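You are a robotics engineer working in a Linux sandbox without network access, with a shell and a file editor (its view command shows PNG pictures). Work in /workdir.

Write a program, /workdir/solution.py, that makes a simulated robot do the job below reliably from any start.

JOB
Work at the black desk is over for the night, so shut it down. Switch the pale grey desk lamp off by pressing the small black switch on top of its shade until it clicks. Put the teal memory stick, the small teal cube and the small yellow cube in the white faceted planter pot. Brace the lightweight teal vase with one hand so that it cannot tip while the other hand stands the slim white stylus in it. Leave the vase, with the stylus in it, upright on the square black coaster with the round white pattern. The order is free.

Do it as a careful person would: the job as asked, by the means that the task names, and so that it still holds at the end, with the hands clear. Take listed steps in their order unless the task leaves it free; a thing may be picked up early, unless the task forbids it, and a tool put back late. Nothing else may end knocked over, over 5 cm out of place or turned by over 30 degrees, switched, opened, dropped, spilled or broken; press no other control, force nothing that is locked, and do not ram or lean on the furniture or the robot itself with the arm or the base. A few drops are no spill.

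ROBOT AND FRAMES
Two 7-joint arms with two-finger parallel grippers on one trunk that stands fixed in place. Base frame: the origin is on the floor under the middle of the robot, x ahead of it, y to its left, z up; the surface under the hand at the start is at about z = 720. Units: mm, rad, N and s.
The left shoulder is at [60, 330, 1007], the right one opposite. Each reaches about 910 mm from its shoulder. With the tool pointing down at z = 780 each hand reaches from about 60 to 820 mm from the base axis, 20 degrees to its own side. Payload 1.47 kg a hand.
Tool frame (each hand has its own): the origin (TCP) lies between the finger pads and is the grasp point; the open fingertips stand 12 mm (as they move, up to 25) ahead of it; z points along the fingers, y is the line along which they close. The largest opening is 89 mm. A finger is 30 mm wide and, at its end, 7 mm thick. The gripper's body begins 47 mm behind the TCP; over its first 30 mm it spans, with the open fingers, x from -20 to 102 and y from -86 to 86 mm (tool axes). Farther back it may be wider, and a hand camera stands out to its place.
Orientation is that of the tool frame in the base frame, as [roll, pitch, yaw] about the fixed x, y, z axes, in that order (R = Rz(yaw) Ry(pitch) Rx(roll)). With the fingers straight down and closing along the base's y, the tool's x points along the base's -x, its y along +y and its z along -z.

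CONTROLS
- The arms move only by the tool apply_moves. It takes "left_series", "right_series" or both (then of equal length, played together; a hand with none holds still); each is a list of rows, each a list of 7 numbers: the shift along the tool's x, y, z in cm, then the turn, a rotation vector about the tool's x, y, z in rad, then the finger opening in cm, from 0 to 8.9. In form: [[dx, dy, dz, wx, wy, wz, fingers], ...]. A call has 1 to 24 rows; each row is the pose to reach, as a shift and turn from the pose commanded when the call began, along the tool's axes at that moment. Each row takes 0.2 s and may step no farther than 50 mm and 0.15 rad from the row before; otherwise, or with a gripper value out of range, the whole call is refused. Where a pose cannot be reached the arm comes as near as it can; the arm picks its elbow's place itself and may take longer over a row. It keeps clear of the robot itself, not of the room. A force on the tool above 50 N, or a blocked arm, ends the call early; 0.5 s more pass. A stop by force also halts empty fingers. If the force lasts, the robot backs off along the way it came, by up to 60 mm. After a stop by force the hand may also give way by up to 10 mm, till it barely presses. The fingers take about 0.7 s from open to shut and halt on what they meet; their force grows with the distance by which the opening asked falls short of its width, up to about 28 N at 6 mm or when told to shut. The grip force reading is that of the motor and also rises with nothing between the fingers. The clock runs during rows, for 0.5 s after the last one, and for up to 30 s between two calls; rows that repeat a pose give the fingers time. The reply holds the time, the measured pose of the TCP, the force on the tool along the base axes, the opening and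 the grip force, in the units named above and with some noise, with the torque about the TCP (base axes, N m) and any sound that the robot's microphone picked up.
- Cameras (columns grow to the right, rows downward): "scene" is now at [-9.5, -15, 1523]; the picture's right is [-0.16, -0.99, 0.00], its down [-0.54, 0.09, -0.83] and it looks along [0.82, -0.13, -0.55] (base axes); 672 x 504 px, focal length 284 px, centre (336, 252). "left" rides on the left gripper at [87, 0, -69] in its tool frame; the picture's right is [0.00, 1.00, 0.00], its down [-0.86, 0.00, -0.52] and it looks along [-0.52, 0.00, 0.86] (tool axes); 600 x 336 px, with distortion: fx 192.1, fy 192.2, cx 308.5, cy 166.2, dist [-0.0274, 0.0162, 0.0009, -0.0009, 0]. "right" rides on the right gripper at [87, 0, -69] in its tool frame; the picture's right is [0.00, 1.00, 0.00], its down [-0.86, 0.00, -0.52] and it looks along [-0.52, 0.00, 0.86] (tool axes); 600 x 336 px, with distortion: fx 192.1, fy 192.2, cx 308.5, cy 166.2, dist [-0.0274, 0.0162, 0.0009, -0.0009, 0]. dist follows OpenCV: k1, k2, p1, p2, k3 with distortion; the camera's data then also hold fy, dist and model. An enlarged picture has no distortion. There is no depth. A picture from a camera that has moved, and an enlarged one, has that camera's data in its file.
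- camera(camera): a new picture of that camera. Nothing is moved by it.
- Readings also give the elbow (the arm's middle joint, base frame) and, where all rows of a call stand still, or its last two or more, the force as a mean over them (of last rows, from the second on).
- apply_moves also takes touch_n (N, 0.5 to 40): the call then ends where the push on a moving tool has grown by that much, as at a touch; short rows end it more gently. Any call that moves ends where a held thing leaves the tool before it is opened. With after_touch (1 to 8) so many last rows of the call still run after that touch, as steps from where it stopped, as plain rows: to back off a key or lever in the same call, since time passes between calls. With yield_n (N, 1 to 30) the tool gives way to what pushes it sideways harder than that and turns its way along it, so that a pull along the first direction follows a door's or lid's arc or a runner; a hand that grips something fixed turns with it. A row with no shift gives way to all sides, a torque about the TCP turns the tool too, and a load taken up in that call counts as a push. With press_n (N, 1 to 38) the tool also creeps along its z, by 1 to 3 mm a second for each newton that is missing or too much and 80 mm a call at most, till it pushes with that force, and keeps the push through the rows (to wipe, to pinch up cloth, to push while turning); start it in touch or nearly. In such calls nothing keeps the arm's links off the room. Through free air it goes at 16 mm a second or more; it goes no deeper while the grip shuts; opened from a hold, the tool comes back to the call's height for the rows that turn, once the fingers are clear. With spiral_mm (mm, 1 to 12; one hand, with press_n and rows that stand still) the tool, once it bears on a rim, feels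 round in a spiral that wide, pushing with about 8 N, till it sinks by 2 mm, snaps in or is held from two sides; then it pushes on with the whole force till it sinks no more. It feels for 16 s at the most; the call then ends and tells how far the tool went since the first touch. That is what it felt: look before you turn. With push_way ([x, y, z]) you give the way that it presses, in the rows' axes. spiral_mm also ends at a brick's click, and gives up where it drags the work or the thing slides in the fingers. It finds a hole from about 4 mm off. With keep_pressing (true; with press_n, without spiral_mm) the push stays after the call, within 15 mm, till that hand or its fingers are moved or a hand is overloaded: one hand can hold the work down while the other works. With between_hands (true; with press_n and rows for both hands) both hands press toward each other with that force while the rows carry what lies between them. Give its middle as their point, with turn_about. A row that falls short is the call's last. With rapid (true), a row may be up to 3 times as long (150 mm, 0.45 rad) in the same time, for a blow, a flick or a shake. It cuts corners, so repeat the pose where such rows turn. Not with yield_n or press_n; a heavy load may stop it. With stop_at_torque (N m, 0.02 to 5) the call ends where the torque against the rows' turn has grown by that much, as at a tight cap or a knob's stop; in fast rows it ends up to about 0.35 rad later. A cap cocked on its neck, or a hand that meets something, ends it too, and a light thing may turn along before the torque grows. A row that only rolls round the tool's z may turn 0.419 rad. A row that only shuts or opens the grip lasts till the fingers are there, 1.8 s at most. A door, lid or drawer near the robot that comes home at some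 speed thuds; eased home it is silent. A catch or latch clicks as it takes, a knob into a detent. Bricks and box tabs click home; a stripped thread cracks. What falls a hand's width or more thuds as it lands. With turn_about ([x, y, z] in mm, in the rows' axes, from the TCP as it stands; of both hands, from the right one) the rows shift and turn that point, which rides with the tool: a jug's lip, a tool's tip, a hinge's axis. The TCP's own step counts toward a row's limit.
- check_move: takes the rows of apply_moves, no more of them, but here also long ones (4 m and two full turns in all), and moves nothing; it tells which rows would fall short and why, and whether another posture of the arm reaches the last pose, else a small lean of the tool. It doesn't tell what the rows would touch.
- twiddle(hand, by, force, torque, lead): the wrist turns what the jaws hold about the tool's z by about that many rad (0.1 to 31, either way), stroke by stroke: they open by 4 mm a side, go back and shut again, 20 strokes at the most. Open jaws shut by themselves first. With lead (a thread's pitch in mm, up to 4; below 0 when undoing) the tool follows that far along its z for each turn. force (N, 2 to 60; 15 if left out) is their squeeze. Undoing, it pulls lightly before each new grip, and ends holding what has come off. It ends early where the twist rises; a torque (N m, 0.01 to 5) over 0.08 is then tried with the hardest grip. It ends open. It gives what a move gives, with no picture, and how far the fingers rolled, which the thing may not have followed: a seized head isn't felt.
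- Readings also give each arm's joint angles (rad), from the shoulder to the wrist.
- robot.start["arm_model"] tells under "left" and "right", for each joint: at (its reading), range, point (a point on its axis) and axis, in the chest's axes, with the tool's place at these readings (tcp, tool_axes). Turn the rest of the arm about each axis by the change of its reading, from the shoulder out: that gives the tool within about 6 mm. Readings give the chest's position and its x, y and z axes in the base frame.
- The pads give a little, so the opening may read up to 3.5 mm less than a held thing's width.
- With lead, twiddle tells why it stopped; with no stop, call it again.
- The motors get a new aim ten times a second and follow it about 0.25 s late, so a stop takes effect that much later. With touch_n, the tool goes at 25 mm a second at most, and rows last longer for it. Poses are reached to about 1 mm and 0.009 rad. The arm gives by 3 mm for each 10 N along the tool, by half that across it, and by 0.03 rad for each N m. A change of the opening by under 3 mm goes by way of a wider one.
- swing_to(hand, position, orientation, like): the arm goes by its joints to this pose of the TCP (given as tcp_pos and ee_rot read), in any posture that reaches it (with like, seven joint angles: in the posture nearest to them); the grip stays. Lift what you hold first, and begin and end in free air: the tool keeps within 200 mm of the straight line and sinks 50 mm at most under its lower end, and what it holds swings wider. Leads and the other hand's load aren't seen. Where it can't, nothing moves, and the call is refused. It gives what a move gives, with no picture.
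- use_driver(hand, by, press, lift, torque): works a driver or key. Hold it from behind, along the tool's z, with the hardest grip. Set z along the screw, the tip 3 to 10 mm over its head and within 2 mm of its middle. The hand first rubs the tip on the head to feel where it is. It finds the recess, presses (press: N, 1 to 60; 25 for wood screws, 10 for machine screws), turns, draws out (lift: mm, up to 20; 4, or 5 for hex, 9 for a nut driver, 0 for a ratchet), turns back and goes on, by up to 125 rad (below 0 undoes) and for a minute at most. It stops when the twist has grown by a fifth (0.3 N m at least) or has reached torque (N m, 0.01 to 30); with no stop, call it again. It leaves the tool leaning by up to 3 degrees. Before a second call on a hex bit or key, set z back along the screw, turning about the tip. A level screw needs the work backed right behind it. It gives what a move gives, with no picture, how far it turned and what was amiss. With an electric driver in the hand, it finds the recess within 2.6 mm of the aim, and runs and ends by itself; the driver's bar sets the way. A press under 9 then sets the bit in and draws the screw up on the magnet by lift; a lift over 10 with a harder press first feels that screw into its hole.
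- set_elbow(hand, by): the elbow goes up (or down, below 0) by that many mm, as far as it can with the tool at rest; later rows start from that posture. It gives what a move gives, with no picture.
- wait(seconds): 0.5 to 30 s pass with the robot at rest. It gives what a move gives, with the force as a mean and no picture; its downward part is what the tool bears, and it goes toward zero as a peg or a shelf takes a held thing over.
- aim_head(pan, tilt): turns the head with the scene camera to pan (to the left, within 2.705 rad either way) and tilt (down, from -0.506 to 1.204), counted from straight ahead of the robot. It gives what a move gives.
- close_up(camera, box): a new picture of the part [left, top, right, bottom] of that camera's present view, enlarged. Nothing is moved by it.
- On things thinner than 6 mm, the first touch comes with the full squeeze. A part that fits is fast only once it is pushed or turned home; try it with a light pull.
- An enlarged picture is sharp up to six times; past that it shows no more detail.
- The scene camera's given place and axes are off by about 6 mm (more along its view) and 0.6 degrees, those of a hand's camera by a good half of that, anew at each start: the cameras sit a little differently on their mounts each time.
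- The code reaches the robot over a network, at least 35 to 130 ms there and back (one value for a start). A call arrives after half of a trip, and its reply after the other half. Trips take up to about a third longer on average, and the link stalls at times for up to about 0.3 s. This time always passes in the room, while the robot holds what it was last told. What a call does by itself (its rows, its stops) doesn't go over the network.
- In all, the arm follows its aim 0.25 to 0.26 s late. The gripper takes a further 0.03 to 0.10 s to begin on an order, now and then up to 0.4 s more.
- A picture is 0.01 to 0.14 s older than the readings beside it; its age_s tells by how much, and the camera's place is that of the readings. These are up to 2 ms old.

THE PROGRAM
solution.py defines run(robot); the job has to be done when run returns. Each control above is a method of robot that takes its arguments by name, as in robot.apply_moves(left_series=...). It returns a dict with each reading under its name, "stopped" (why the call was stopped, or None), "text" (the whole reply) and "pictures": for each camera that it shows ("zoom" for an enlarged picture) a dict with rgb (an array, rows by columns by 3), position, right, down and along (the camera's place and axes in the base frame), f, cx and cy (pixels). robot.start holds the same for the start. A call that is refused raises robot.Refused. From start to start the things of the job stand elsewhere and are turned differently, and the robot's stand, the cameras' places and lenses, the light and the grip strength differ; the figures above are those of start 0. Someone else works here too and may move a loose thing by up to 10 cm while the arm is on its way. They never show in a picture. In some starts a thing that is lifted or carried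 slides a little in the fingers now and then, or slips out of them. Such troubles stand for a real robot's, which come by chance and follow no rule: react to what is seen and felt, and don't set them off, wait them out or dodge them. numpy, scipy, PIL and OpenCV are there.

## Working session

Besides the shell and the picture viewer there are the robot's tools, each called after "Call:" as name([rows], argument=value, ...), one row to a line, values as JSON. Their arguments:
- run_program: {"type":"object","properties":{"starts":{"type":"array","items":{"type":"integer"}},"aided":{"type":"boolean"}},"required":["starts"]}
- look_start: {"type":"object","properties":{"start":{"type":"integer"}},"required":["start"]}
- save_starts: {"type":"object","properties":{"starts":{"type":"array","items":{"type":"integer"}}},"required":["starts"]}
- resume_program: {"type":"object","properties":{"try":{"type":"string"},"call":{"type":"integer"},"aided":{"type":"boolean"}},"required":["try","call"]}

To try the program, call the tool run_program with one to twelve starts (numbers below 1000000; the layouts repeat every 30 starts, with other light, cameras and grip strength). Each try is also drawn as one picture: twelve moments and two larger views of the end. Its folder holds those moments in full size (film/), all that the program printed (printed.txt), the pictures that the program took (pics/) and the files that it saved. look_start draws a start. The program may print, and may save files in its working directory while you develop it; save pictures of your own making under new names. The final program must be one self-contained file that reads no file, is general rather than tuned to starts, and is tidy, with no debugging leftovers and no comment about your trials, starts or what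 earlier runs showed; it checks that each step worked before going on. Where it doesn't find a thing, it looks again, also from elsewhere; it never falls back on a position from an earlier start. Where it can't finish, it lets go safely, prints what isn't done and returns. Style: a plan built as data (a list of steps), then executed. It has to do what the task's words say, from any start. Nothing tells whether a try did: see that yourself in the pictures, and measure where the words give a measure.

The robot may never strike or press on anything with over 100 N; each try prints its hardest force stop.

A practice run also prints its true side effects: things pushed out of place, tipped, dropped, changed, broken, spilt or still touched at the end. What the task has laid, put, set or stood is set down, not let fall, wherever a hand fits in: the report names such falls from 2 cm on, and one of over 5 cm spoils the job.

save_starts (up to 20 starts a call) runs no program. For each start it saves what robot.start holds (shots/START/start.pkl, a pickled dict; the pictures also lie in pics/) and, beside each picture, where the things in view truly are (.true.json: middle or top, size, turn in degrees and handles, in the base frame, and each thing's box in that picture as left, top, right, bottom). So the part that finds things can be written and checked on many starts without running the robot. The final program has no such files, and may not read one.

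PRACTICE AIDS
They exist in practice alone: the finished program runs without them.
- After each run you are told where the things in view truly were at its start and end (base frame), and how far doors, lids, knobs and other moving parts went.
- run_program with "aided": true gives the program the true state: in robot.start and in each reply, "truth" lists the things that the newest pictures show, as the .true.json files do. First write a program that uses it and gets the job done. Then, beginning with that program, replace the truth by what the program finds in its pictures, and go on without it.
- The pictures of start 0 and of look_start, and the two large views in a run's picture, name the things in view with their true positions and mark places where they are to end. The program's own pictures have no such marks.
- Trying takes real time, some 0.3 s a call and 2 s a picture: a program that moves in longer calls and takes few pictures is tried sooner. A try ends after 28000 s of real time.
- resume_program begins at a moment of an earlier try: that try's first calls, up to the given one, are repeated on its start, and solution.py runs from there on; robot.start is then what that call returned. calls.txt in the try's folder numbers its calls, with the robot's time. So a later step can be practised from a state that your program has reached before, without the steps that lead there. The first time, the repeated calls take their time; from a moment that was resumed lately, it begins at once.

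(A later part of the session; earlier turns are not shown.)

Call:
run_program(starts=[62,68,77,78,80,83,86,89,74,63,65,64], aided=true)

```text
start 62: the program ran to its end; ended at 426 s after 184 calls; force stops 0; side effects: none; picture: runs/013_start62/film.png
truly, at the start (base frame, mm): memory stick middle [309.0, -105.0, 724.0], turned 67.0 degrees; printed planter middle [536.0, -49.0, 752.0], turned -96.0 degrees; test cube middle [353.0, 34.0, 731.0], turned 85.0 degrees; test cube middle [426.0, -157.0, 731.0], turned 168.0 degrees; printed vase middle [340.0, -306.0, 780.0], turned -172.0 degrees; stylus middle [404.0, -10.0, 724.0], turned -98.0 degrees; coaster middle [590.0, -160.0, 722.0], turned -90.0 degrees; nozzle box middle [348.0, -525.0, 1074.0], turned -86.0 degrees; masking tape roll middle [475.0, -565.0, 1080.0], turned -90.0 degrees; laptop middle [603.0, 206.0, 949.0], turned -102.0 degrees; laptop lid middle [708.0, 184.0, 1131.0], turned to 113.0 degrees (shut 0.0, open 130.0); filament printer print head middle [709.0, -545.0, 1331.0], slid to 0.2 (shut 0.0, open 200.0)
truly, at the end (base frame, mm): memory stick middle [536.0, -44.0, 772.0], turned 59.0 degrees; printed planter middle [536.0, -49.0, 752.0], turned -96.0 degrees; test cube middle [535.0, -40.0, 757.0], turned -175.0 degrees; printed vase middle [592.0, -158.0, 784.0], turned -172.0 degrees; stylus middle [597.0, -161.0, 811.0], turned 150.0 degrees; coaster middle [590.0, -160.0, 722.0], turned -90.0 degrees; nozzle box middle [348.0, -525.0, 1074.0], turned -86.0 degrees; printed jug middle [357.0, -850.0, 1165.0], turned -90.0 degrees; laptop middle [603.0, 206.0, 949.0], turned -102.0 degrees; mouse middle [412.0, 261.0, 745.0], turned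 -104.0 degrees; magnet clip middle [562.0, 312.0, 818.0], turned -102.0 degrees; mouse pad middle [400.0, 213.0, 721.0], turned -101.0 degrees; magnet clip middle [524.0, 133.0, 818.0], turned -102.0 degrees; snack wrapper middle [360.0, 520.0, 723.0]; masking tape roll middle [475.0, -565.0, 1080.0], turned -90.0 degrees; laptop stand middle [623.0, 202.0, 869.0], turned -102.0 degrees
truly, parts that move: laptop lid turns from 0 (shut) to 130 (open) degrees: 113 at the start, 113 to 113 on the way, 113 at the end; filament printer print head slides from 0 (shut) to 200 (open) mm: 0.2 at the start, 0.2 to 0.2 on the way, 0.2 at the end; desk lamp head turns from -25 (shut) to 30 (open) degrees: 28 at the start, 28 to 28 on the way, 28 at the end; desk lamp switch slides from 0 (shut) to 2 (open) mm: -0 at the start, -0 to -0 on the way, -0 at the end; desk lamp arm turns from -40 (shut) to 10 (open) degrees: -25 at the start, -25 to -25 on the way, -25 at the end; desk down button slides from 0 (shut) to 2 (open) mm: -0 at the start, -0 to -0 on the way, -0 at the end; desk up button slides from 0 (shut) to 2 (open) mm: -0 at the start, -0 to -0 on the way, -0 at the end; powered speaker volume dial turns from 0 (shut) to 210 (open) degrees: 0 at the start, 0 to 0 on the way, 0 at the end
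7 q=[0.2, 0.2, 0.2, 2.5, 1.8, 0.8, -2.6]  
      MOVED stylus [426.0, -61.0, 807.0] -> [426.0, -61.0, 823.0]
  [172] t=406.2 (0+5s) apply r5 [465.0, -152.1, 806.4] F=[-0.4, -0.7, -0.7] w=81.7 q=[0.1, 0.2, 0.1, 2.6, 1.8, 0.8, -2.7]  
      MOVED stylus [426.0, -61.0, 823.0] -> [466.0, -155.0, 825.0]
  [173] t=407.2 (0+3s) apply r2 [476.4, -183.1, 806.1] F=[0.2, -0.2, -0.5] w=81.7 q=[0.0, 0.2, 0.0, 2.6, 1.8, 0.7, -2.6]  
      MOVED stylus [466.0, -155.0, 825.0] -> [481.0, -186.0, 824.0]
  [174] camera right pic 36
       seek planter 0.00       seek coaster 0.00    >> glance coaster NOT SEEN
  [175] close_up scene pic 37
       seek coaster 0.87  [176] t=409.1 (0+5s) apply r3 [525.7, -181.8, 808.3] F=[0.0, -0.9, -0.5] w=81.7 q=[0.1, 0.2, 0.1, 2.5, 2.0, 0.6, -2.6]  
      MOVED stylus [481.0, -185.0, 825.0] -> [534.0, -181.0, 827.0]
  [177] t=410.3 (0+4s) apply r3 [587.7, -161.0, 806.9] F=[-0.5, -0.5, -0.4] w=81.7 q=[0.2, 0.4, 0.1, 2.2, 2.3, 0.5, -2.7]  
      MOVED stylus [534.0, -181.0, 827.0] -> [596.0, -160.0, 826.0]
  [178] t=413.0 (0+10s) apply r11 [588.5, -160.4, 792.7] F=[-1.0, -0.3, 0.0] w=81.7 q=[0.2, 0.4, 0.1, 2.2, 2.3, 0.5, -2.7] stopped in row 11 (right hand): the force on the tool changed by as much as was asked; the commanded pose now  
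      MOVED stylus [596.0, -160.0, 826.0] -> [597.0, -161.0, 811.0]
  [179] t=414.0 (0+4s) apply r1 [587.4, -160.6, 792.6] F=[-0.01, -0.08, 0.41] w=89.0 q=[0.2, 0.4, 0.1, 2.2, 2.4, 0.5, -2.7]  
  [180] t=416.6 (0+6s) apply r10 [544.4, -196.6, 855.6] F=[0.0, -0.1, -0.3] w=89.0 q=[0.1, 0.1, 0.1, 2.4, 2.2, 0.5, -2.5]  
== park left
== park right
  [181] t=417.8 (0+3s) apply r1 [544.6, -196.4, 855.6] F=[0.07, -0.3, -0.3] w=40.3 q=[0.1, 0.1, 0.1, 2.4, 2.2, 0.5, -2.5]  
  [182] t=424.3 (1+17s) apply r24 [212.8, -529.1, 1274.1] F=[0.2, 0.3, 0.7] w=40.3 q=[-1.0, -0.6, 0.1, 1.7, -0.1, 1.9, 0.7]  
  [183] t=426.2 (0+7s) apply r7 [150.7, -650.5, 1276.8] F=[0.1, -0.2, 1.0] w=40.2 q=[-1.3, -0.5, 0.3, 1.7, -0.5, 1.8, 1.3]  
  [184] close_up scene pic 38
       seek vase 0.90       seek planter 0.97       seek coaster 0.35       seek stylus 0.08       seek yellow cube 0.32       seek teal cube 0.30       seek memory stick 0.42    >> seek_covered_coaster True
    >> survey vase [593.0, -158.0] 0 err [1.2, 0.3] 0; planter [534.0, -49.0] 20 err [-1.8, 0.3] 0; coaster [590.0, -159.0] 0 err [-0.3, 0.9] 0 stowed ['memory stick', 'stylus', 'teal cube', 'yellow cube'] lead y [4.0, 4.0, 4.0, 4.0, 8.0, 3.0, 2.0]
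The desk is shut down.

start 68: the program ran to its end; ended at 570 s after 210 calls; force stops 0; side effects: none; picture: runs/013_start68/film.png
truly, at the start (base frame, mm): memory stick middle [408.0, -46.0, 724.0], turned -123.0 degrees; printed planter middle [619.0, -120.0, 752.0], turned 96.0 degrees; test cube middle [380.0, -141.0, 731.0], turned -35.0 degrees; test cube middle [456.0, -210.0, 731.0], turned 135.0 degrees; printed vase middle [316.0, -245.0, 780.0], turned 87.0 degrees; stylus middle [302.0, -14.0, 724.0], turned 85.0 degrees; coaster middle [640.0, -237.0, 722.0], turned 174.0 degrees; nozzle box middle [398.0, -525.0, 1074.0], turned -86.0 degrees; masking tape roll middle [525.0, -565.0, 1080.0], turned -90.0 degrees; laptop middle [653.0, 206.0, 949.0], turned -102.0 degrees
truly, at the end (base frame, mm): memory stick middle [617.0, -120.0, 772.0], turned -81.0 degrees; printed planter middle [618.0, -120.0, 752.0], turned 96.0 degrees; test cube middle [617.0, -121.0, 735.0], turned -50.0 degrees; test cube middle [618.0, -120.0, 757.0], turned 130.0 degrees; printed vase middle [640.0, -238.0, 784.0], turned 86.0 degrees; stylus middle [302.0, -14.0, 724.0], turned 85.0 degrees; coaster middle [640.0, -237.0, 722.0], turned 174.0 degrees; masking tape roll middle [525.0, -565.0, 1080.0], turned -90.0 degrees; desk up button middle [276.0, -214.0, 688.0], slid to -0.0 (shut 0.0, open 2.0); desk down button middle [276.0, -192.0, 688.0], slid to -0.0 (shut 0.0, open 2.0); laptop middle [653.0, 206.0, 949.0], turned -102.0 degrees
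truly, parts that move: desk lamp head turns from -25 (shut) to 30 (open) degrees: 28 at the start, 28 to 28 on the way, 28 at the end; filament printer print head slides from 0 (shut) to 200 (open) mm: 0.2 at the start, 0.2 to 0.2 on the way, 0.2 at the end; desk lamp switch slides from 0 (shut) to 2 (open) mm: -0 at the start, -0 to -0 on the way, -0 at the end; desk lamp arm turns from -40 (shut) to 10 (open) degrees: -25 at the start, -25.1 to -25 on the way, -25.1 at the end; desk down button slides from 0 (shut) to 2 (open) mm: -0 at the start, -0 to -0 on the way, -0 at the end; desk up button slides from 0 (shut) to 2 (open) mm: -0 at the start, -0 to -0 on the way, -0 at the end; powered speaker volume dial turns from 0 (shut) to 210 (open) degrees: 0 at the start, 0 to 0 on the way, 0 at the end; game console power button slides from 0 (shut) to 2 (open) mm: -0 at the start, -0 to -0 on the way, -0 at the end
ance vase [371.0, -56.0] 0 err [-0.4, 0.3] -0
  [196] t=546.3 (1+6s) apply r6 [368.2, -54.7, 809.8] F=[-0.1, 0.2, -0.6] w=88.8 q=[0.3, 0.6, 1.0, 2.3, -1.3, 1.5, 2.7]  
  [197] t=547.7 (0+4s) apply r4 [368.1, -54.0, 788.0] F=[0.4, 0.3, 0.1] w=88.8 q=[0.3, 0.6, 0.9, 2.2, -1.3, 1.5, 2.8]  
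  [198] t=549.2 (0+7s) apply r1 [368.1, -53.9, 788.3] F=[0.03, 0.03, 0.0] w=82.6 q=[0.3, 0.6, 0.9, 2.2, -1.3, 1.5, 2.8]  
  [199] t=550.4 (0+6s) apply r3 [369.0, -55.0, 805.7] F=[0.7, -0.3, -0.2] w=82.6 q=[0.3, 0.6, 0.9, 2.3, -1.3, 1.5, 2.7]  
  [200] t=552.3 (0+8s) apply r7 [446.3, -161.9, 804.6] F=[0.1, 0.7, -0.4] w=82.6 q=[-0.0, 0.4, 0.9, 2.4, -1.4, 1.3, 2.7]  
  [201] t=553.9 (0+6s) apply r5 [501.4, -231.7, 805.3] F=[0.5, -0.2, -0.5] w=82.6 q=[-0.2, 0.4, 0.8, 2.3, -1.5, 1.2, 2.6]  
  [202] camera right pic 47
       seek planter 0.66       seek coaster 0.99    >> glance coaster [640.0, -237.0] 84 err [0.4, -0.3] -0
  [203] t=556.9 (1+11s) apply r5 [593.1, -231.9, 809.8] F=[-0.1, 0.0, -0.8] w=82.6 q=[-0.1, 0.6, 0.7, 2.0, -1.5, 1.3, 2.5]  
  [204] t=558.1 (0+4s) apply r3 [639.7, -234.5, 809.1] F=[-0.3, 0.1, -0.9] w=82.6 q=[-0.1, 0.8, 0.6, 1.8, -1.5, 1.4, 2.4]  
  [205] t=560.8 (0+12s) apply r12 [638.8, -234.9, 792.5] F=[0.1, -0.2, 0.2] w=82.6 q=[-0.1, 0.8, 0.6, 1.8, -1.5, 1.3, 2.4] stopped in row 10 (right hand): the force on the tool changed by as much as was asked; the commanded pose now  
  [206] t=561.8 (0+4s) apply r1 [638.8, -234.9, 792.5] F=[-0.15, 0.0, -0.09] w=88.7 q=[-0.1, 0.8, 0.6, 1.8, -1.5, 1.3, 2.4]  
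  [207] t=564.4 (0+7s) apply r10 [610.0, -187.2, 855.7] F=[-0.6, -0.8, -0.3] w=88.7 q=[0.0, 0.7, 0.7, 1.8, -1.4, 1.4, 2.4]  
== park left
== park right
  [208] t=565.5 (0+4s) apply r1 [610.1, -187.4, 855.7] F=[-0.04, -0.17, 0.18] w=39.6 q=[0.0, 0.7, 0.7, 1.8, -1.4, 1.4, 2.4]  
  [209] t=569.5 (1+11s) apply r10 [329.1, -327.5, 1049.3] F=[0.7, 1.0, -0.3] w=39.6 q=[-0.2, -0.6, 0.5, 2.4, -0.3, 1.6, 2.0]  
  [210] close_up scene pic 48
       seek vase 0.97       seek planter 0.98       seek coaster 0.12       seek stylus 0.96       seek yellow cube 0.28       seek teal cube 0.31       seek memory stick 0.44    >> seek_covered_coaster True
    >> survey vase [642.0, -235.0] 0 err [1.9, 2.8] -0; planter [617.0, -117.0] 5 err [-1.1, 3.1] -0; stylus [305.0, -9.0] 84 err [2.9, 4.6] -1; coaster [639.0, -232.0] 82 err [-1.1, 4.8] 0 stowed ['memory stick', 'teal cube', 'yellow cube'] lead y [2.0, 1.0, 4.0, 2.0, 3.0, 3.0, 0.0]
Not done: stand the stylus in the braced vase.

start 77: the program ran to its end; ended at 376 s after 162 calls; force stops 0; side effects: none; picture: runs/013_start77/film.png
truly, at the start (base frame, mm): memory stick middle [439.0, -76.0, 724.0], turned -170.0 degrees; printed planter middle [437.0, -9.0, 752.0], turned -102.0 degrees; test cube middle [342.0, 91.0, 731.0], turned -26.0 degrees; test cube middle [622.0, -17.0, 731.0], turned -99.0 degrees; printed vase middle [482.0, -176.0, 780.0], turned -109.0 degrees; stylus middle [339.0, -89.0, 724.0], turned 109.0 degrees; coaster middle [698.0, 8.0, 722.0], turned -90.0 degrees; nozzle box middle [398.0, -475.0, 1074.0], turned -86.0 degrees; masking tape roll middle [525.0, -515.0, 1080.0], turned -90.0 degrees; laptop middle [653.0, 256.0, 949.0], turned -102.0 degrees
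truly, at the end (base frame, mm): memory stick middle [438.0, -8.0, 772.0], turned 99.0 degrees; printed planter middle [438.0, -8.0, 752.0], turned -101.0 degrees; test cube middle [438.0, -9.0, 757.0], turned -120.0 degrees; printed vase middle [700.0, 9.0, 784.0], turned -47.0 degrees; stylus middle [705.0, 12.0, 811.0], turned 31.0 degrees; coaster middle [698.0, 8.0, 722.0], turned -90.0 degrees; nozzle box middle [398.0, -475.0, 1074.0], turned -86.0 degrees; masking tape roll middle [525.0, -515.0, 1080.0], turned -90.0 degrees; mouse middle [462.0, 311.0, 745.0], turned -104.0 degrees; laptop middle [653.0, 256.0, 949.0], turned -102.0 degrees; mouse pad middle [450.0, 263.0, 721.0], turned -101.0 degrees; magnet clip middle [612.0, 362.0, 818.0], turned -102.0 degrees; magnet clip middle [574.0, 183.0, 818.0], turned -102.0 degrees; desk up button middle [276.0, -164.0, 688.0], slid to -0.0 (shut 0.0, open 2.0); desk down button middle [276.0, -142.0, 688.0], slid to -0.0 (shut 0.0, open 2.0); snack wrapper middle [410.0, 570.0, 723.0]
truly, parts that move: desk lamp head turns from -25 (shut) to 30 (open) degrees: 28 at the start, 28 to 28 on the way, 28 at the end; desk lamp arm turns from -40 (shut) to 10 (open) degrees: -25 at the start, -25.1 to -25 on the way, -25.1 at the end; filament printer print head slides from 0 (shut) to 200 (open) mm: 0.2 at the start, 0.2 to 0.2 on the way, 0.2 at the end; desk lamp switch slides from 0 (shut) to 2 (open) mm: -0 at the start, -0 to -0 on the way, -0 at the end; desk down button slides from 0 (shut) to 2 (open) mm: -0 at the start, -0 to -0 on the way, -0 at the end; desk up button slides from 0 (shut) to 2 (open) mm: -0 at the start, -0 to -0 on the way, -0 at the end; powered speaker volume dial turns from 0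 (shut) to 210 (open) degrees: 0 at the start, 0 to 0 on the way, 0 at the end; game console power button slides from 0 (shut) to 2 (open) mm: -0 at the start, -0 to -0 on the way, -0 at the end
 stick 0.95    >> glance memory stick [335.0, -117.0] 159 err [1.5, -0.7] -1 lead y [3.0, 2.0, 1.0, 2.0, 4.0, 2.0, 2.0]
  [149] t=352.9 (1+5s) apply r4 [334.8, -116.8, 762.7] F=[1.0, 0.3, 0.5] w=35.7 q=[0.4, 0.1, 0.2, 2.7, -0.0, 0.4, 1.0]  
  [150] t=355.4 (0+5s) apply r8 [337.4, -116.8, 744.8] F=[0.5, -0.7, 0.4] w=35.7 q=[0.4, 0.1, 0.2, 2.7, -0.1, 0.3, 1.1] stopped in row 8 (right hand): the force on the tool changed by as much as was asked; the commanded pose now l 
  [151] t=356.2 (0+2s) apply r1 [337.3, -116.9, 745.7] F=[0.1, 0.9, 0.4] w=35.7 q=[0.4, 0.1, 0.2, 2.7, -0.1, 0.3, 1.1]  
  [152] t=357.3 (0+3s) apply r1 [337.2, -116.9, 745.6] F=[0.33, -0.1, 0.12] w=18.1 q=[0.4, 0.1, 0.2, 2.7, -0.1, 0.3, 1.1]  
  [153] t=358.7 (0+3s) apply r4 [335.1, -116.1, 780.4] F=[-0.7, -0.2, -0.1] w=18.1 q=[0.4, -0.0, 0.2, 2.7, 0.0, 0.5, 1.0]  
  [154] t=362.6 (2+9s) apply r9 [433.3, 19.3, 846.4] F=[-0.2, 0.4, 0.3] w=18.1 q=[0.6, 0.3, 0.2, 2.0, -0.1, 0.8, 2.2]  
  [155] camera right pic 34
       seek vase 0.23       seek planter 0.81    >> glance planter [438.0, -9.0] 16 err [0.2, -1.5] -0
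  [156] t=364.7 (1+5s) apply r3 [438.2, -11.2, 833.3] F=[-0.3, 0.3, -1.3] w=18.1 q=[0.5, 0.3, 0.2, 2.1, -0.1, 0.8, 2.2]  
  [157] t=368.6 (0+9s) apply r24 [439.3, -11.1, 793.5] F=[-0.8, 0.3, 0.9] w=18.1 q=[0.5, 0.4, 0.2, 2.1, -0.1, 0.7, 2.2] stopped in row 17 (right hand): the force on the tool changed by as much as was asked; the commanded pose now  
  [158] t=369.6 (0+4s) apply r1 [438.8, -11.4, 793.3] F=[0.1, 0.11, 0.32] w=24.9 q=[0.5, 0.4, 0.2, 2.1, -0.1, 0.7, 2.2]  
  [159] t=371.5 (0+5s) apply r7 [433.0, 18.4, 846.1] F=[-0.6, -0.4, -0.4] w=24.9 q=[0.6, 0.3, 0.2, 2.0, -0.1, 0.8, 2.2]  
  [160] camera right pic 35
    >> seen_in_planter (np.True_, [('memory stick', [438.0, -8.0, 772.0], 0), ('printed planter', [438.0, -8.0, 752.0], 0)])
== park left
== park right
  [161] t=375.6 (1+8s) apply r11 [329.4, -330.2, 1049.5] F=[-0.4, 0.2, 0.1] w=24.9 q=[0.3, -0.5, 0.1, 2.3, -0.4, 1.7, 2.2]  
  [162] close_up scene pic 36
       seek vase 0.90       seek planter 0.95       seek coaster 0.22       seek stylus 0.20       seek yellow cube 0.29       seek teal cube 0.44       seek memory stick 0.42    >> seek_covered_coaster True
    >> survey vase [703.0, 10.0] 0 err [3.4, 0.6] 0; planter [438.0, -8.0] 15 err [0.4, 0.0] 0; coaster [700.0, 10.0] -1 err [1.5, 1.8] 0 stowed ['memory stick', 'stylus', 'teal cube', 'yellow cube'] lead y [2.0, 4.0, 2.0, 2.0, 4.0, 2.0, 2.0]
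The desk is shut down.

start 78: the program ran to its end; ended at 240 s after 119 calls; force stops 0; side effects: headset lead was pushed out of place; picture: runs/013_start78/film.png
truly, at the start (base frame, mm): memory stick middle [282.0, -5.0, 724.0], turned 76.0 degrees; printed planter middle [331.0, -95.0, 752.0], turned 90.0 degrees; test cube middle [403.0, -78.0, 731.0], turned 5.0 degrees; test cube middle [378.0, -35.0, 731.0], turned -99.0 degrees; printed vase middle [510.0, -278.0, 780.0], turned -78.0 degrees; stylus middle [367.0, -271.0, 724.0], turned -110.0 degrees; coaster middle [553.0, -136.0, 722.0], turned 162.0 degrees; nozzle box middle [348.0, -525.0, 1074.0], turned -86.0 degrees; masking tape roll middle [475.0, -565.0, 1080.0], turned -90.0 degrees; laptop middle [603.0, 206.0, 949.0], turned -102.0 degrees; laptop lid middle [708.0, 184.0, 1131.0], turned to 113.0 degrees (shut 0.0, open 130.0); filament printer print head middle [709.0, -545.0, 1331.0], slid to 0.2 (shut 0.0, open 200.0)
truly, at the end (base frame, mm): memory stick middle [335.0, -92.0, 772.0], turned 77.0 degrees; printed planter middle [333.0, -95.0, 752.0], turned 91.0 degrees; test cube middle [335.0, -91.0, 735.0], turned 2.0 degrees; test cube middle [333.0, -99.0, 757.0], turned -83.0 degrees; printed vase middle [556.0, -138.0, 784.0], turned -98.0 degrees; stylus middle [561.0, -143.0, 811.0], turned 149.0 degrees; coaster middle [553.0, -136.0, 722.0], turned 162.0 degrees; nozzle box middle [348.0, -525.0, 1074.0], turned -86.0 degrees; masking tape roll middle [475.0, -565.0, 1080.0], turned -90.0 degrees; laptop middle [603.0, 206.0, 949.0], turned -102.0 degrees; magnet clip middle [562.0, 312.0, 818.0], turned -102.0 degrees; mouse middle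 [412.0, 261.0, 745.0], turned -104.0 degrees; mouse pad middle [400.0, 213.0, 721.0], turned -101.0 degrees; magnet clip middle [524.0, 133.0, 818.0], turned -102.0 degrees; snack wrapper middle [360.0, 520.0, 723.0]; laptop lid middle [708.0, 184.0, 1131.0], turned to 113.0 degrees (shut 0.0, open 130.0)
truly, parts that move: laptop lid turns from 0 (shut) to 130 (open) degrees: 113 at the start, 113 to 113 on the way, 113 at the end; filament printer print head slides from 0 (shut) to 200 (open) mm: 0.2 at the start, 0.2 to 0.2 on the way, 0.2 at the end; desk lamp head turns from -25 (shut) to 30 (open) degrees: 28 at the start, 28 to 28 on the way, 28 at the end; desk lamp switch slides from 0 (shut) to 2 (open) mm: -0 at the start, -0 to -0 on the way, -0 at the end; desk lamp arm turns from -40 (shut) to 10 (open) degrees: -25 at the start, -26.2 to -25 on the way, -26.2 at the end; desk down button slides from 0 (shut) to 2 (open) mm: -0 at the start, -0 to -0 on the way, -0 at the end; desk up button slides from 0 (shut) to 2 (open) mm: -0 at the start, -0 to -0 on the way, -0 at the end; powered speaker volume dial turns from 0 (shut) to 210 (open) degrees: 0 at the start, 0 to 0 on the way, 0 at the end
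0.0, 33.0, 807.0] -> [320.0, 39.0, 807.0]
  [107] t=220.9 (0+3s) apply r3 [323.6, 37.0, 806.0] F=[-0.1, -0.2, -2.1] w=82.1 q=[0.8, 0.3, -0.2, 2.3, 1.3, 1.0, -2.6]  
      MOVED stylus [320.0, 39.0, 807.0] -> [322.0, 37.0, 826.0]
  [108] t=222.7 (0+4s) apply r6 [411.2, -28.9, 805.3] F=[0.5, 0.3, -1.3] w=82.1 q=[0.7, 0.3, -0.3, 2.4, 1.5, 1.0, -2.6]  
      MOVED stylus [322.0, 37.0, 826.0] -> [417.0, -27.0, 825.0]
  [109] t=224.0 (0+3s) apply r4 [469.1, -79.4, 808.0] F=[-0.5, -0.4, -0.4] w=82.1 q=[0.6, 0.3, -0.4, 2.4, 1.6, 0.9, -2.5]  
      MOVED stylus [417.0, -27.0, 825.0] -> [475.0, -77.0, 828.0]
  [110] camera right pic 25
       seek planter 0.00       seek coaster 0.00    >> glance coaster NOT SEEN
  [111] close_up scene pic 26
       seek coaster 0.08  [112] t=226.2 (1+6s) apply r4 [527.2, -118.1, 812.6] F=[1.1, 0.5, -0.4] w=82.1 q=[0.6, 0.3, -0.4, 2.3, 1.8, 0.8, -2.5]  
      MOVED stylus [475.0, -78.0, 828.0] -> [533.0, -119.0, 832.0]
  [113] t=227.1 (0+3s) apply r2 [552.8, -143.1, 810.1] F=[0.1, 0.2, -0.8] w=82.1 q=[0.5, 0.4, -0.4, 2.3, 1.9, 0.8, -2.5]  
      MOVED stylus [533.0, -119.0, 832.0] -> [558.0, -146.0, 830.0]
  [114] t=230.2 (0+11s) apply r13 [555.3, -139.5, 791.6] F=[0.0, -0.3, 1.5] w=82.1 q=[0.5, 0.4, -0.4, 2.3, 1.9, 0.8, -2.5] stopped in row 12 (right hand): the force on the tool changed by as much as was asked; the commanded pose now  
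      MOVED stylus [558.0, -146.0, 830.0] -> [560.0, -142.0, 811.0]
  [115] t=231.1 (0+3s) apply r1 [555.3, -139.5, 791.5] F=[0.12, -0.06, 0.06] w=88.8 q=[0.5, 0.4, -0.4, 2.3, 1.9, 0.8, -2.5]  
  [116] t=233.7 (0+4s) apply r10 [525.7, -189.4, 854.2] F=[0.4, -0.6, -0.7] w=88.8 q=[0.5, 0.1, -0.4, 2.4, 1.7, 0.8, -2.4]  
== park left
== park right
  [117] t=234.8 (0+2s) apply r1 [525.9, -189.4, 854.3] F=[-0.14, 0.26, -0.04] w=39.5 q=[0.5, 0.1, -0.4, 2.4, 1.7, 0.8, -2.4]  
  [118] t=239.9 (1+8s) apply r17 [333.2, -331.3, 1229.2] F=[0.9, -1.1, 0.8] w=39.5 q=[0.4, -0.5, -0.2, 1.7, -0.1, 1.9, -1.6]  
  [119] close_up scene pic 27
       seek vase 0.90       seek planter 0.92       seek coaster 0.38       seek stylus 0.41       seek yellow cube 0.26       seek teal cube 0.32       seek memory stick 0.43    >> seek_covered_coaster True
    >> survey vase [562.0, -143.0] 0 err [6.3, -5.0] -0; planter [335.0, -100.0] 0 err [2.1, -5.3] 0; coaster [556.0, -140.0] 72 err [3.0, -4.4] 0 stowed ['memory stick', 'stylus', 'teal cube', 'yellow cube'] lead y [-1.0, 1.0, 1.0, 8.0, 35.0, 35.0, 16.0]
The desk is shut down.

start 80: the program ran to its end; ended at 286 s after 137 calls; force stops 0; side effects: none; picture: runs/013_start80/film.png
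truly, at the start (base frame, mm): memory stick middle [247.0, -15.0, 724.0], turned 161.0 degrees; printed planter middle [405.0, -69.0, 752.0], turned -91.0 degrees; test cube middle [374.0, 11.0, 731.0], turned -13.0 degrees; test cube middle [385.0, -213.0, 731.0], turned -42.0 degrees; printed vase middle [477.0, -309.0, 780.0], turned -85.0 degrees; stylus middle [315.0, -156.0, 724.0], turned 176.0 degrees; coaster middle [536.0, -115.0, 722.0], turned -5.0 degrees; nozzle box middle [348.0, -525.0, 1074.0], turned -86.0 degrees; masking tape roll middle [475.0, -565.0, 1080.0], turned -90.0 degrees; laptop middle [603.0, 206.0, 949.0], turned -102.0 degrees; laptop lid middle [708.0, 184.0, 1131.0], turned to 113.0 degrees (shut 0.0, open 130.0); filament printer print head middle [709.0, -545.0, 1331.0], slid to 0.2 (shut 0.0, open 200.0)
truly, at the end (base frame, mm): memory stick middle [404.0, -70.0, 772.0], turned -20.0 degrees; printed planter middle [405.0, -68.0, 752.0], turned -91.0 degrees; test cube middle [403.0, -68.0, 757.0], turned -80.0 degrees; printed vase middle [538.0, -117.0, 784.0], turned -25.0 degrees; stylus middle [543.0, -114.0, 811.0], turned 33.0 degrees; coaster middle [536.0, -115.0, 722.0], turned -5.0 degrees; nozzle box middle [348.0, -525.0, 1074.0], turned -86.0 degrees; masking tape roll middle [475.0, -565.0, 1080.0], turned -90.0 degrees; desk up button middle [226.0, -214.0, 688.0], slid to -0.0 (shut 0.0, open 2.0); desk down button middle [226.0, -192.0, 688.0], slid to -0.0 (shut 0.0, open 2.0); laptop middle [603.0, 206.0, 949.0], turned -102.0 degrees; laptop lid middle [708.0, 184.0, 1131.0], turned to 113.0 degrees (shut 0.0, open 130.0)
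truly, parts that move: laptop lid turns from 0 (shut) to 130 (open) degrees: 113 at the start, 113 to 113 on the way, 113 at the end; filament printer print head slides from 0 (shut) to 200 (open) mm: 0.2 at the start, 0.2 to 0.2 on the way, 0.2 at the end; desk lamp head turns from -25 (shut) to 30 (open) degrees: 28 at the start, 28 to 28.2 on the way, 28.2 at the end; desk lamp arm turns from -40 (shut) to 10 (open) degrees: -25 at the start, -25.2 to -25 on the way, -25.2 at the end; desk lamp switch slides from 0 (shut) to 2 (open) mm: -0 at the start, -0 to -0 on the way, -0 at the end; desk up button slides from 0 (shut) to 2 (open) mm: -0 at the start, -0 to -0 on the way, -0 at the end; desk down button slides from 0 (shut) to 2 (open) mm: -0 at the start, -0 to -0 on the way, -0 at the end; powered speaker volume dial turns from 0 (shut) to 210 (open) degrees: 0 at the start, 0 to 0 on the way, 0 at the end
1, 0.1, -0.3, 2.7, -1.1, 1.0, 2.8]  
  [125] t=268.9 (0+5s) apply r3 [355.8, -270.0, 805.8] F=[0.4, 0.0, -0.3] w=82.3 q=[1.1, 0.0, -0.3, 2.7, -1.1, 1.1, 2.7]  
      MOVED stylus [364.0, -274.0, 807.0] -> [363.0, -276.0, 826.0]
  [126] t=270.4 (0+6s) apply r5 [447.8, -241.0, 805.6] F=[0.1, -0.4, 0.2] w=82.3 q=[1.0, 0.2, -0.4, 2.6, -1.4, 0.9, 2.6]  
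      MOVED stylus [363.0, -276.0, 826.0] -> [457.0, -248.0, 825.0]
  [127] t=271.4 (0+3s) apply r2 [479.4, -230.5, 806.2] F=[0.4, 0.8, -0.3] w=82.3 q=[1.0, 0.2, -0.4, 2.5, -1.5, 0.8, 2.6]  
      MOVED stylus [457.0, -248.0, 825.0] -> [489.0, -237.0, 826.0]
  [128] camera right pic 26
       seek planter 0.00       seek coaster 0.00    >> glance coaster NOT SEEN
  [129] close_up scene pic 27
       seek coaster 0.57  [130] t=273.4 (1+6s) apply r3 [507.6, -172.0, 807.3] F=[-0.5, 0.1, -1.0] w=82.3 q=[1.0, 0.3, -0.4, 2.4, -1.6, 0.7, 2.6]  
      MOVED stylus [489.0, -237.0, 826.0] -> [516.0, -172.0, 827.0]
  [131] t=274.5 (0+4s) apply r3 [534.4, -116.2, 809.7] F=[0.1, -0.2, -0.5] w=82.3 q=[1.0, 0.4, -0.4, 2.3, -1.7, 0.6, 2.5]  
      MOVED stylus [516.0, -172.0, 827.0] -> [544.0, -115.0, 829.0]
  [132] t=277.5 (0+12s) apply r12 [533.4, -115.0, 791.1] F=[-0.1, -0.1, 0.5] w=82.3 q=[1.0, 0.4, -0.4, 2.3, -1.7, 0.6, 2.6] stopped in row 12 (right hand): the force on the tool changed by as much as was asked; the commanded pose now  
      MOVED stylus [544.0, -115.0, 829.0] -> [543.0, -115.0, 811.0]
  [133] t=278.5 (0+4s) apply r1 [533.4, -116.0, 791.2] F=[0.14, 0.1, 0.11] w=89.0 q=[1.0, 0.4, -0.4, 2.3, -1.7, 0.6, 2.6]  
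  [134] t=281.0 (0+6s) apply r10 [479.6, -96.4, 854.2] F=[0.0, 0.4, -0.6] w=89.0 q=[1.1, 0.2, -0.3, 2.4, -1.5, 0.8, 2.4]  
== park left
== park right
  [135] t=282.2 (0+5s) apply r1 [479.7, -96.4, 854.1] F=[-0.26, -0.23, 0.13] w=40.1 q=[1.1, 0.2, -0.3, 2.4, -1.5, 0.8, 2.4]  
  [136] t=285.6 (1+8s) apply r9 [329.4, -328.9, 1049.2] F=[-0.3, 0.6, -0.2] w=40.1 q=[1.0, -0.9, -0.3, 2.6, -0.8, 1.7, 1.9]  
  [137] close_up scene pic 28
       seek vase 0.89       seek planter 0.93       seek coaster 0.37       seek stylus 0.18       seek yellow cube 0.18       seek teal cube 0.31       seek memory stick 0.43    >> seek_covered_coaster True
    >> survey vase [541.0, -120.0] 0 err [3.2, -2.6] 0; planter [404.0, -71.0] 25 err [-0.6, -3.0] 0; coaster [537.0, -117.0] 85 err [0.9, -1.8] 0 stowed ['memory stick', 'stylus', 'teal cube', 'yellow cube'] lead y [-3.0, -3.0, 0.0, 1.0, 2.0, 2.0, 0.0]
The desk is shut down.

start 83: the program ran to its end; ended at 271 s after 126 calls; force stops 0; side effects: none; picture: runs/013_start83/film.png
truly, at the start (base frame, mm): memory stick middle [360.0, 87.0, 724.0], turned -8.0 degrees; printed planter middle [497.0, 16.0, 752.0], turned 5.0 degrees; test cube middle [290.0, 51.0, 731.0], turned -7.0 degrees; test cube middle [256.0, 162.0, 731.0], turned 134.0 degrees; printed vase middle [465.0, -234.0, 780.0], turned -29.0 degrees; stylus middle [323.0, -143.0, 724.0], turned -115.0 degrees; coaster middle [582.0, -234.0, 722.0], turned 93.0 degrees; nozzle box middle [348.0, -475.0, 1074.0], turned -86.0 degrees; masking tape roll middle [475.0, -515.0, 1080.0], turned -90.0 degrees; laptop middle [603.0, 256.0, 949.0], turned -102.0 degrees; laptop lid middle [708.0, 234.0, 1131.0], turned to 113.0 degrees (shut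 0.0, open 130.0); filament printer power button middle [528.0, -680.0, 1089.0], slid to -0.0 (shut 0.0, open 2.0); filament printer print head middle [709.0, -495.0, 1331.0], slid to 0.2 (shut 0.0, open 200.0)
truly, at the end (base frame, mm): memory stick middle [491.0, 8.0, 772.0], turned 100.0 degrees; printed planter middle [493.0, 7.0, 752.0], turned 1.0 degrees; test cube middle [492.0, 5.0, 757.0], turned 91.0 degrees; printed vase middle [580.0, -232.0, 784.0], turned -44.0 degrees; stylus middle [574.0, -229.0, 811.0], turned 163.0 degrees; coaster middle [582.0, -234.0, 722.0], turned 93.0 degrees; nozzle box middle [348.0, -475.0, 1074.0], turned -86.0 degrees; masking tape roll middle [475.0, -515.0, 1080.0], turned -90.0 degrees; laptop middle [603.0, 256.0, 949.0], turned -102.0 degrees; mouse middle [412.0, 311.0, 745.0], turned -104.0 degrees; magnet clip middle [562.0, 362.0, 818.0], turned -102.0 degrees; magnet clip middle [524.0, 183.0, 818.0], turned -102.0 degrees; mouse pad middle [400.0, 263.0, 721.0], turned -101.0 degrees; laptop lid middle [708.0, 234.0, 1131.0], turned to 112.9 degrees (shut 0.0, open 130.0); laptop stand middle [623.0, 252.0, 869.0], turned -102.0 degrees; snack wrapper middle [360.0, 570.0, 723.0]
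truly, parts that move: laptop lid turns from 0 (shut) to 130 (open) degrees: 113 at the start, 112.9 to 113 on the way, 112.9 at the end; filament printer power button slides from 0 (shut) to 2 (open) mm: -0 at the start, -0 to -0 on the way, -0 at the end; filament printer print head slides from 0 (shut) to 200 (open) mm: 0.2 at the start, 0.2 to 0.2 on the way, 0.2 at the end; desk lamp head turns from -25 (shut) to 30 (open) degrees: 28 at the start, 28 to 28 on the way, 28 at the end; desk lamp arm turns from -40 (shut) to 10 (open) degrees: -25 at the start, -25 to -25 on the way, -25 at the end; desk lamp switch slides from 0 (shut) to 2 (open) mm: -0 at the start, -0 to -0 on the way, -0 at the end; desk down button slides from 0 (shut) to 2 (open) mm: -0 at the start, -0 to -0 on the way, -0 at the end; desk up button slides from 0 (shut) to 2 (open) mm: -0 at the start, -0 to -0 on the way, -0 at the end
5, 0.8, -0.2, 1.8, -0.6, 1.7, 2.8]  
  [114] t=251.8 (0+3s) apply r3 [279.9, -43.2, 804.5] F=[0.1, -0.6, -1.0] w=82.0 q=[1.5, 0.8, -0.2, 1.8, -0.6, 1.7, 2.7]  
      MOVED stylus [289.0, -49.0, 807.0] -> [287.0, -48.0, 825.0]
  [115] t=253.6 (0+6s) apply r6 [391.6, -109.8, 805.1] F=[-0.2, -1.0, -0.5] w=82.0 q=[1.4, 0.7, -0.3, 2.1, -0.9, 1.5, 2.7]  
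      MOVED stylus [287.0, -48.0, 825.0] -> [397.0, -118.0, 825.0]
  [116] t=255.0 (0+5s) apply r4 [464.8, -159.3, 805.9] F=[0.8, 0.5, -0.1] w=77.8 q=[1.3, 0.6, -0.4, 2.2, -1.2, 1.3, 2.8]  
      MOVED stylus [397.0, -118.0, 825.0] -> [469.0, -166.0, 818.0]
  [117] camera right pic 25
       seek planter 0.07       seek coaster 0.06    >> glance coaster NOT SEEN
  [118] close_up scene pic 26
       seek coaster 0.11  [119] t=258.7 (1+7s) apply r5 [538.0, -207.5, 810.2] F=[0.3, 0.6, -0.8] w=77.8 q=[1.2, 0.7, -0.5, 2.2, -1.4, 1.1, 2.8]  
      MOVED stylus [469.0, -166.0, 818.0] -> [536.0, -213.0, 823.0]
  [120] t=259.9 (0+4s) apply r3 [576.8, -229.6, 808.5] F=[-0.1, 0.4, -0.4] w=77.8 q=[1.1, 0.7, -0.6, 2.2, -1.6, 1.0, 2.8]  
      MOVED stylus [536.0, -213.0, 823.0] -> [573.0, -229.0, 821.0]
  [121] t=262.0 (0+7s) apply r12 [578.0, -230.2, 798.5] F=[0.8, 0.2, 0.0] w=77.8 q=[1.1, 0.7, -0.6, 2.2, -1.6, 1.0, 2.8] stopped in row 7 (right hand): the force on the tool changed by as much as was asked; the commanded pose now l 
      MOVED stylus [573.0, -229.0, 821.0] -> [575.0, -230.0, 811.0]
  [122] t=263.0 (0+3s) apply r1 [578.0, -230.3, 798.4] F=[0.23, -0.29, 0.08] w=88.9 q=[1.1, 0.7, -0.6, 2.2, -1.6, 1.0, 2.8]  
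  [123] t=265.6 (0+5s) apply r10 [524.5, -187.2, 832.7] F=[0.0, 0.6, -0.8] w=88.9 q=[1.3, 0.6, -0.5, 2.3, -1.5, 1.1, 2.8]  
== park left
== park right
  [124] t=266.8 (0+3s) apply r1 [524.4, -186.6, 832.8] F=[0.09, 0.09, -0.08] w=39.6 q=[1.3, 0.6, -0.5, 2.3, -1.5, 1.1, 2.8]  
  [125] t=271.0 (1+9s) apply r12 [328.7, -329.2, 1050.6] F=[-0.1, -0.8, -0.2] w=39.6 q=[1.3, -0.6, -0.6, 2.3, -0.7, 1.9, 2.5]  
  [126] close_up scene pic 27
       seek vase 0.83       seek planter 0.97       seek coaster 0.09       seek stylus 0.06       seek yellow cube 0.16       seek teal cube 0.45       seek memory stick 0.43    >> seek_covered_coaster True
    >> survey vase [579.0, -231.0] 0 err [-0.9, 1.4] -0; planter [491.0, 6.0] 16 err [-1.9, -0.9] -0; coaster [579.0, -231.0] 3 err [-3.3, 2.6] 0 stowed ['memory stick', 'stylus', 'teal cube', 'yellow cube'] lead y [1.0, 4.0, 4.0, 1.0, -2.0, -0.0, -0.0]
The desk is shut down.

start 86: the program ran to its end; ended at 296 s after 133 calls; force stops 0; side effects: none; picture: runs/013_start86/film.png
truly, at the start (base frame, mm): memory stick middle [349.0, -197.0, 724.0], turned -115.0 degrees; printed planter middle [579.0, -344.0, 752.0], turned 131.0 degrees; test cube middle [300.0, -191.0, 731.0], turned 159.0 degrees; test cube middle [476.0, -76.0, 731.0], turned -162.0 degrees; printed vase middle [460.0, -300.0, 780.0], turned -90.0 degrees; stylus middle [323.0, -370.0, 724.0], turned -180.0 degrees; coaster middle [479.0, -173.0, 722.0], turned 77.0 degrees; nozzle box middle [348.0, -575.0, 1074.0], turned -86.0 degrees; masking tape roll middle [475.0, -615.0, 1080.0], turned -90.0 degrees; laptop middle [603.0, 156.0, 949.0], turned -102.0 degrees; laptop lid middle [708.0, 134.0, 1131.0], turned to 113.0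 degrees (shut 0.0, open 130.0); desk lamp head middle [748.0, -219.0, 1303.0], turned to 28.0 degrees (shut -25.0, open 30.0)
truly, at the end (base frame, mm): memory stick middle [576.0, -345.0, 772.0], turned -98.0 degrees; printed planter middle [579.0, -344.0, 752.0], turned 131.0 degrees; test cube middle [576.0, -346.0, 757.0], turned -6.0 degrees; printed vase middle [481.0, -173.0, 784.0], turned -169.0 degrees; stylus middle [477.0, -169.0, 811.0], turned -27.0 degrees; coaster middle [479.0, -173.0, 722.0], turned 77.0 degrees; nozzle box middle [348.0, -575.0, 1074.0], turned -86.0 degrees; magnet clip middle [562.0, 262.0, 818.0], turned -102.0 degrees; laptop middle [603.0, 156.0, 949.0], turned -102.0 degrees; mouse middle [412.0, 211.0, 745.0], turned -104.0 degrees; masking tape roll middle [475.0, -615.0, 1080.0], turned -90.0 degrees; snack wrapper middle [360.0, 470.0, 723.0]; mouse pad middle [400.0, 163.0, 721.0], turned -101.0 degrees; magnet clip middle [524.0, 83.0, 818.0], turned -102.0 degrees; laptop stand middle [623.0, 152.0, 869.0], turned -102.0 degrees; laptop lid middle [708.0, 134.0, 1131.0], turned to 113.0 degrees (shut 0.0, open 130.0)
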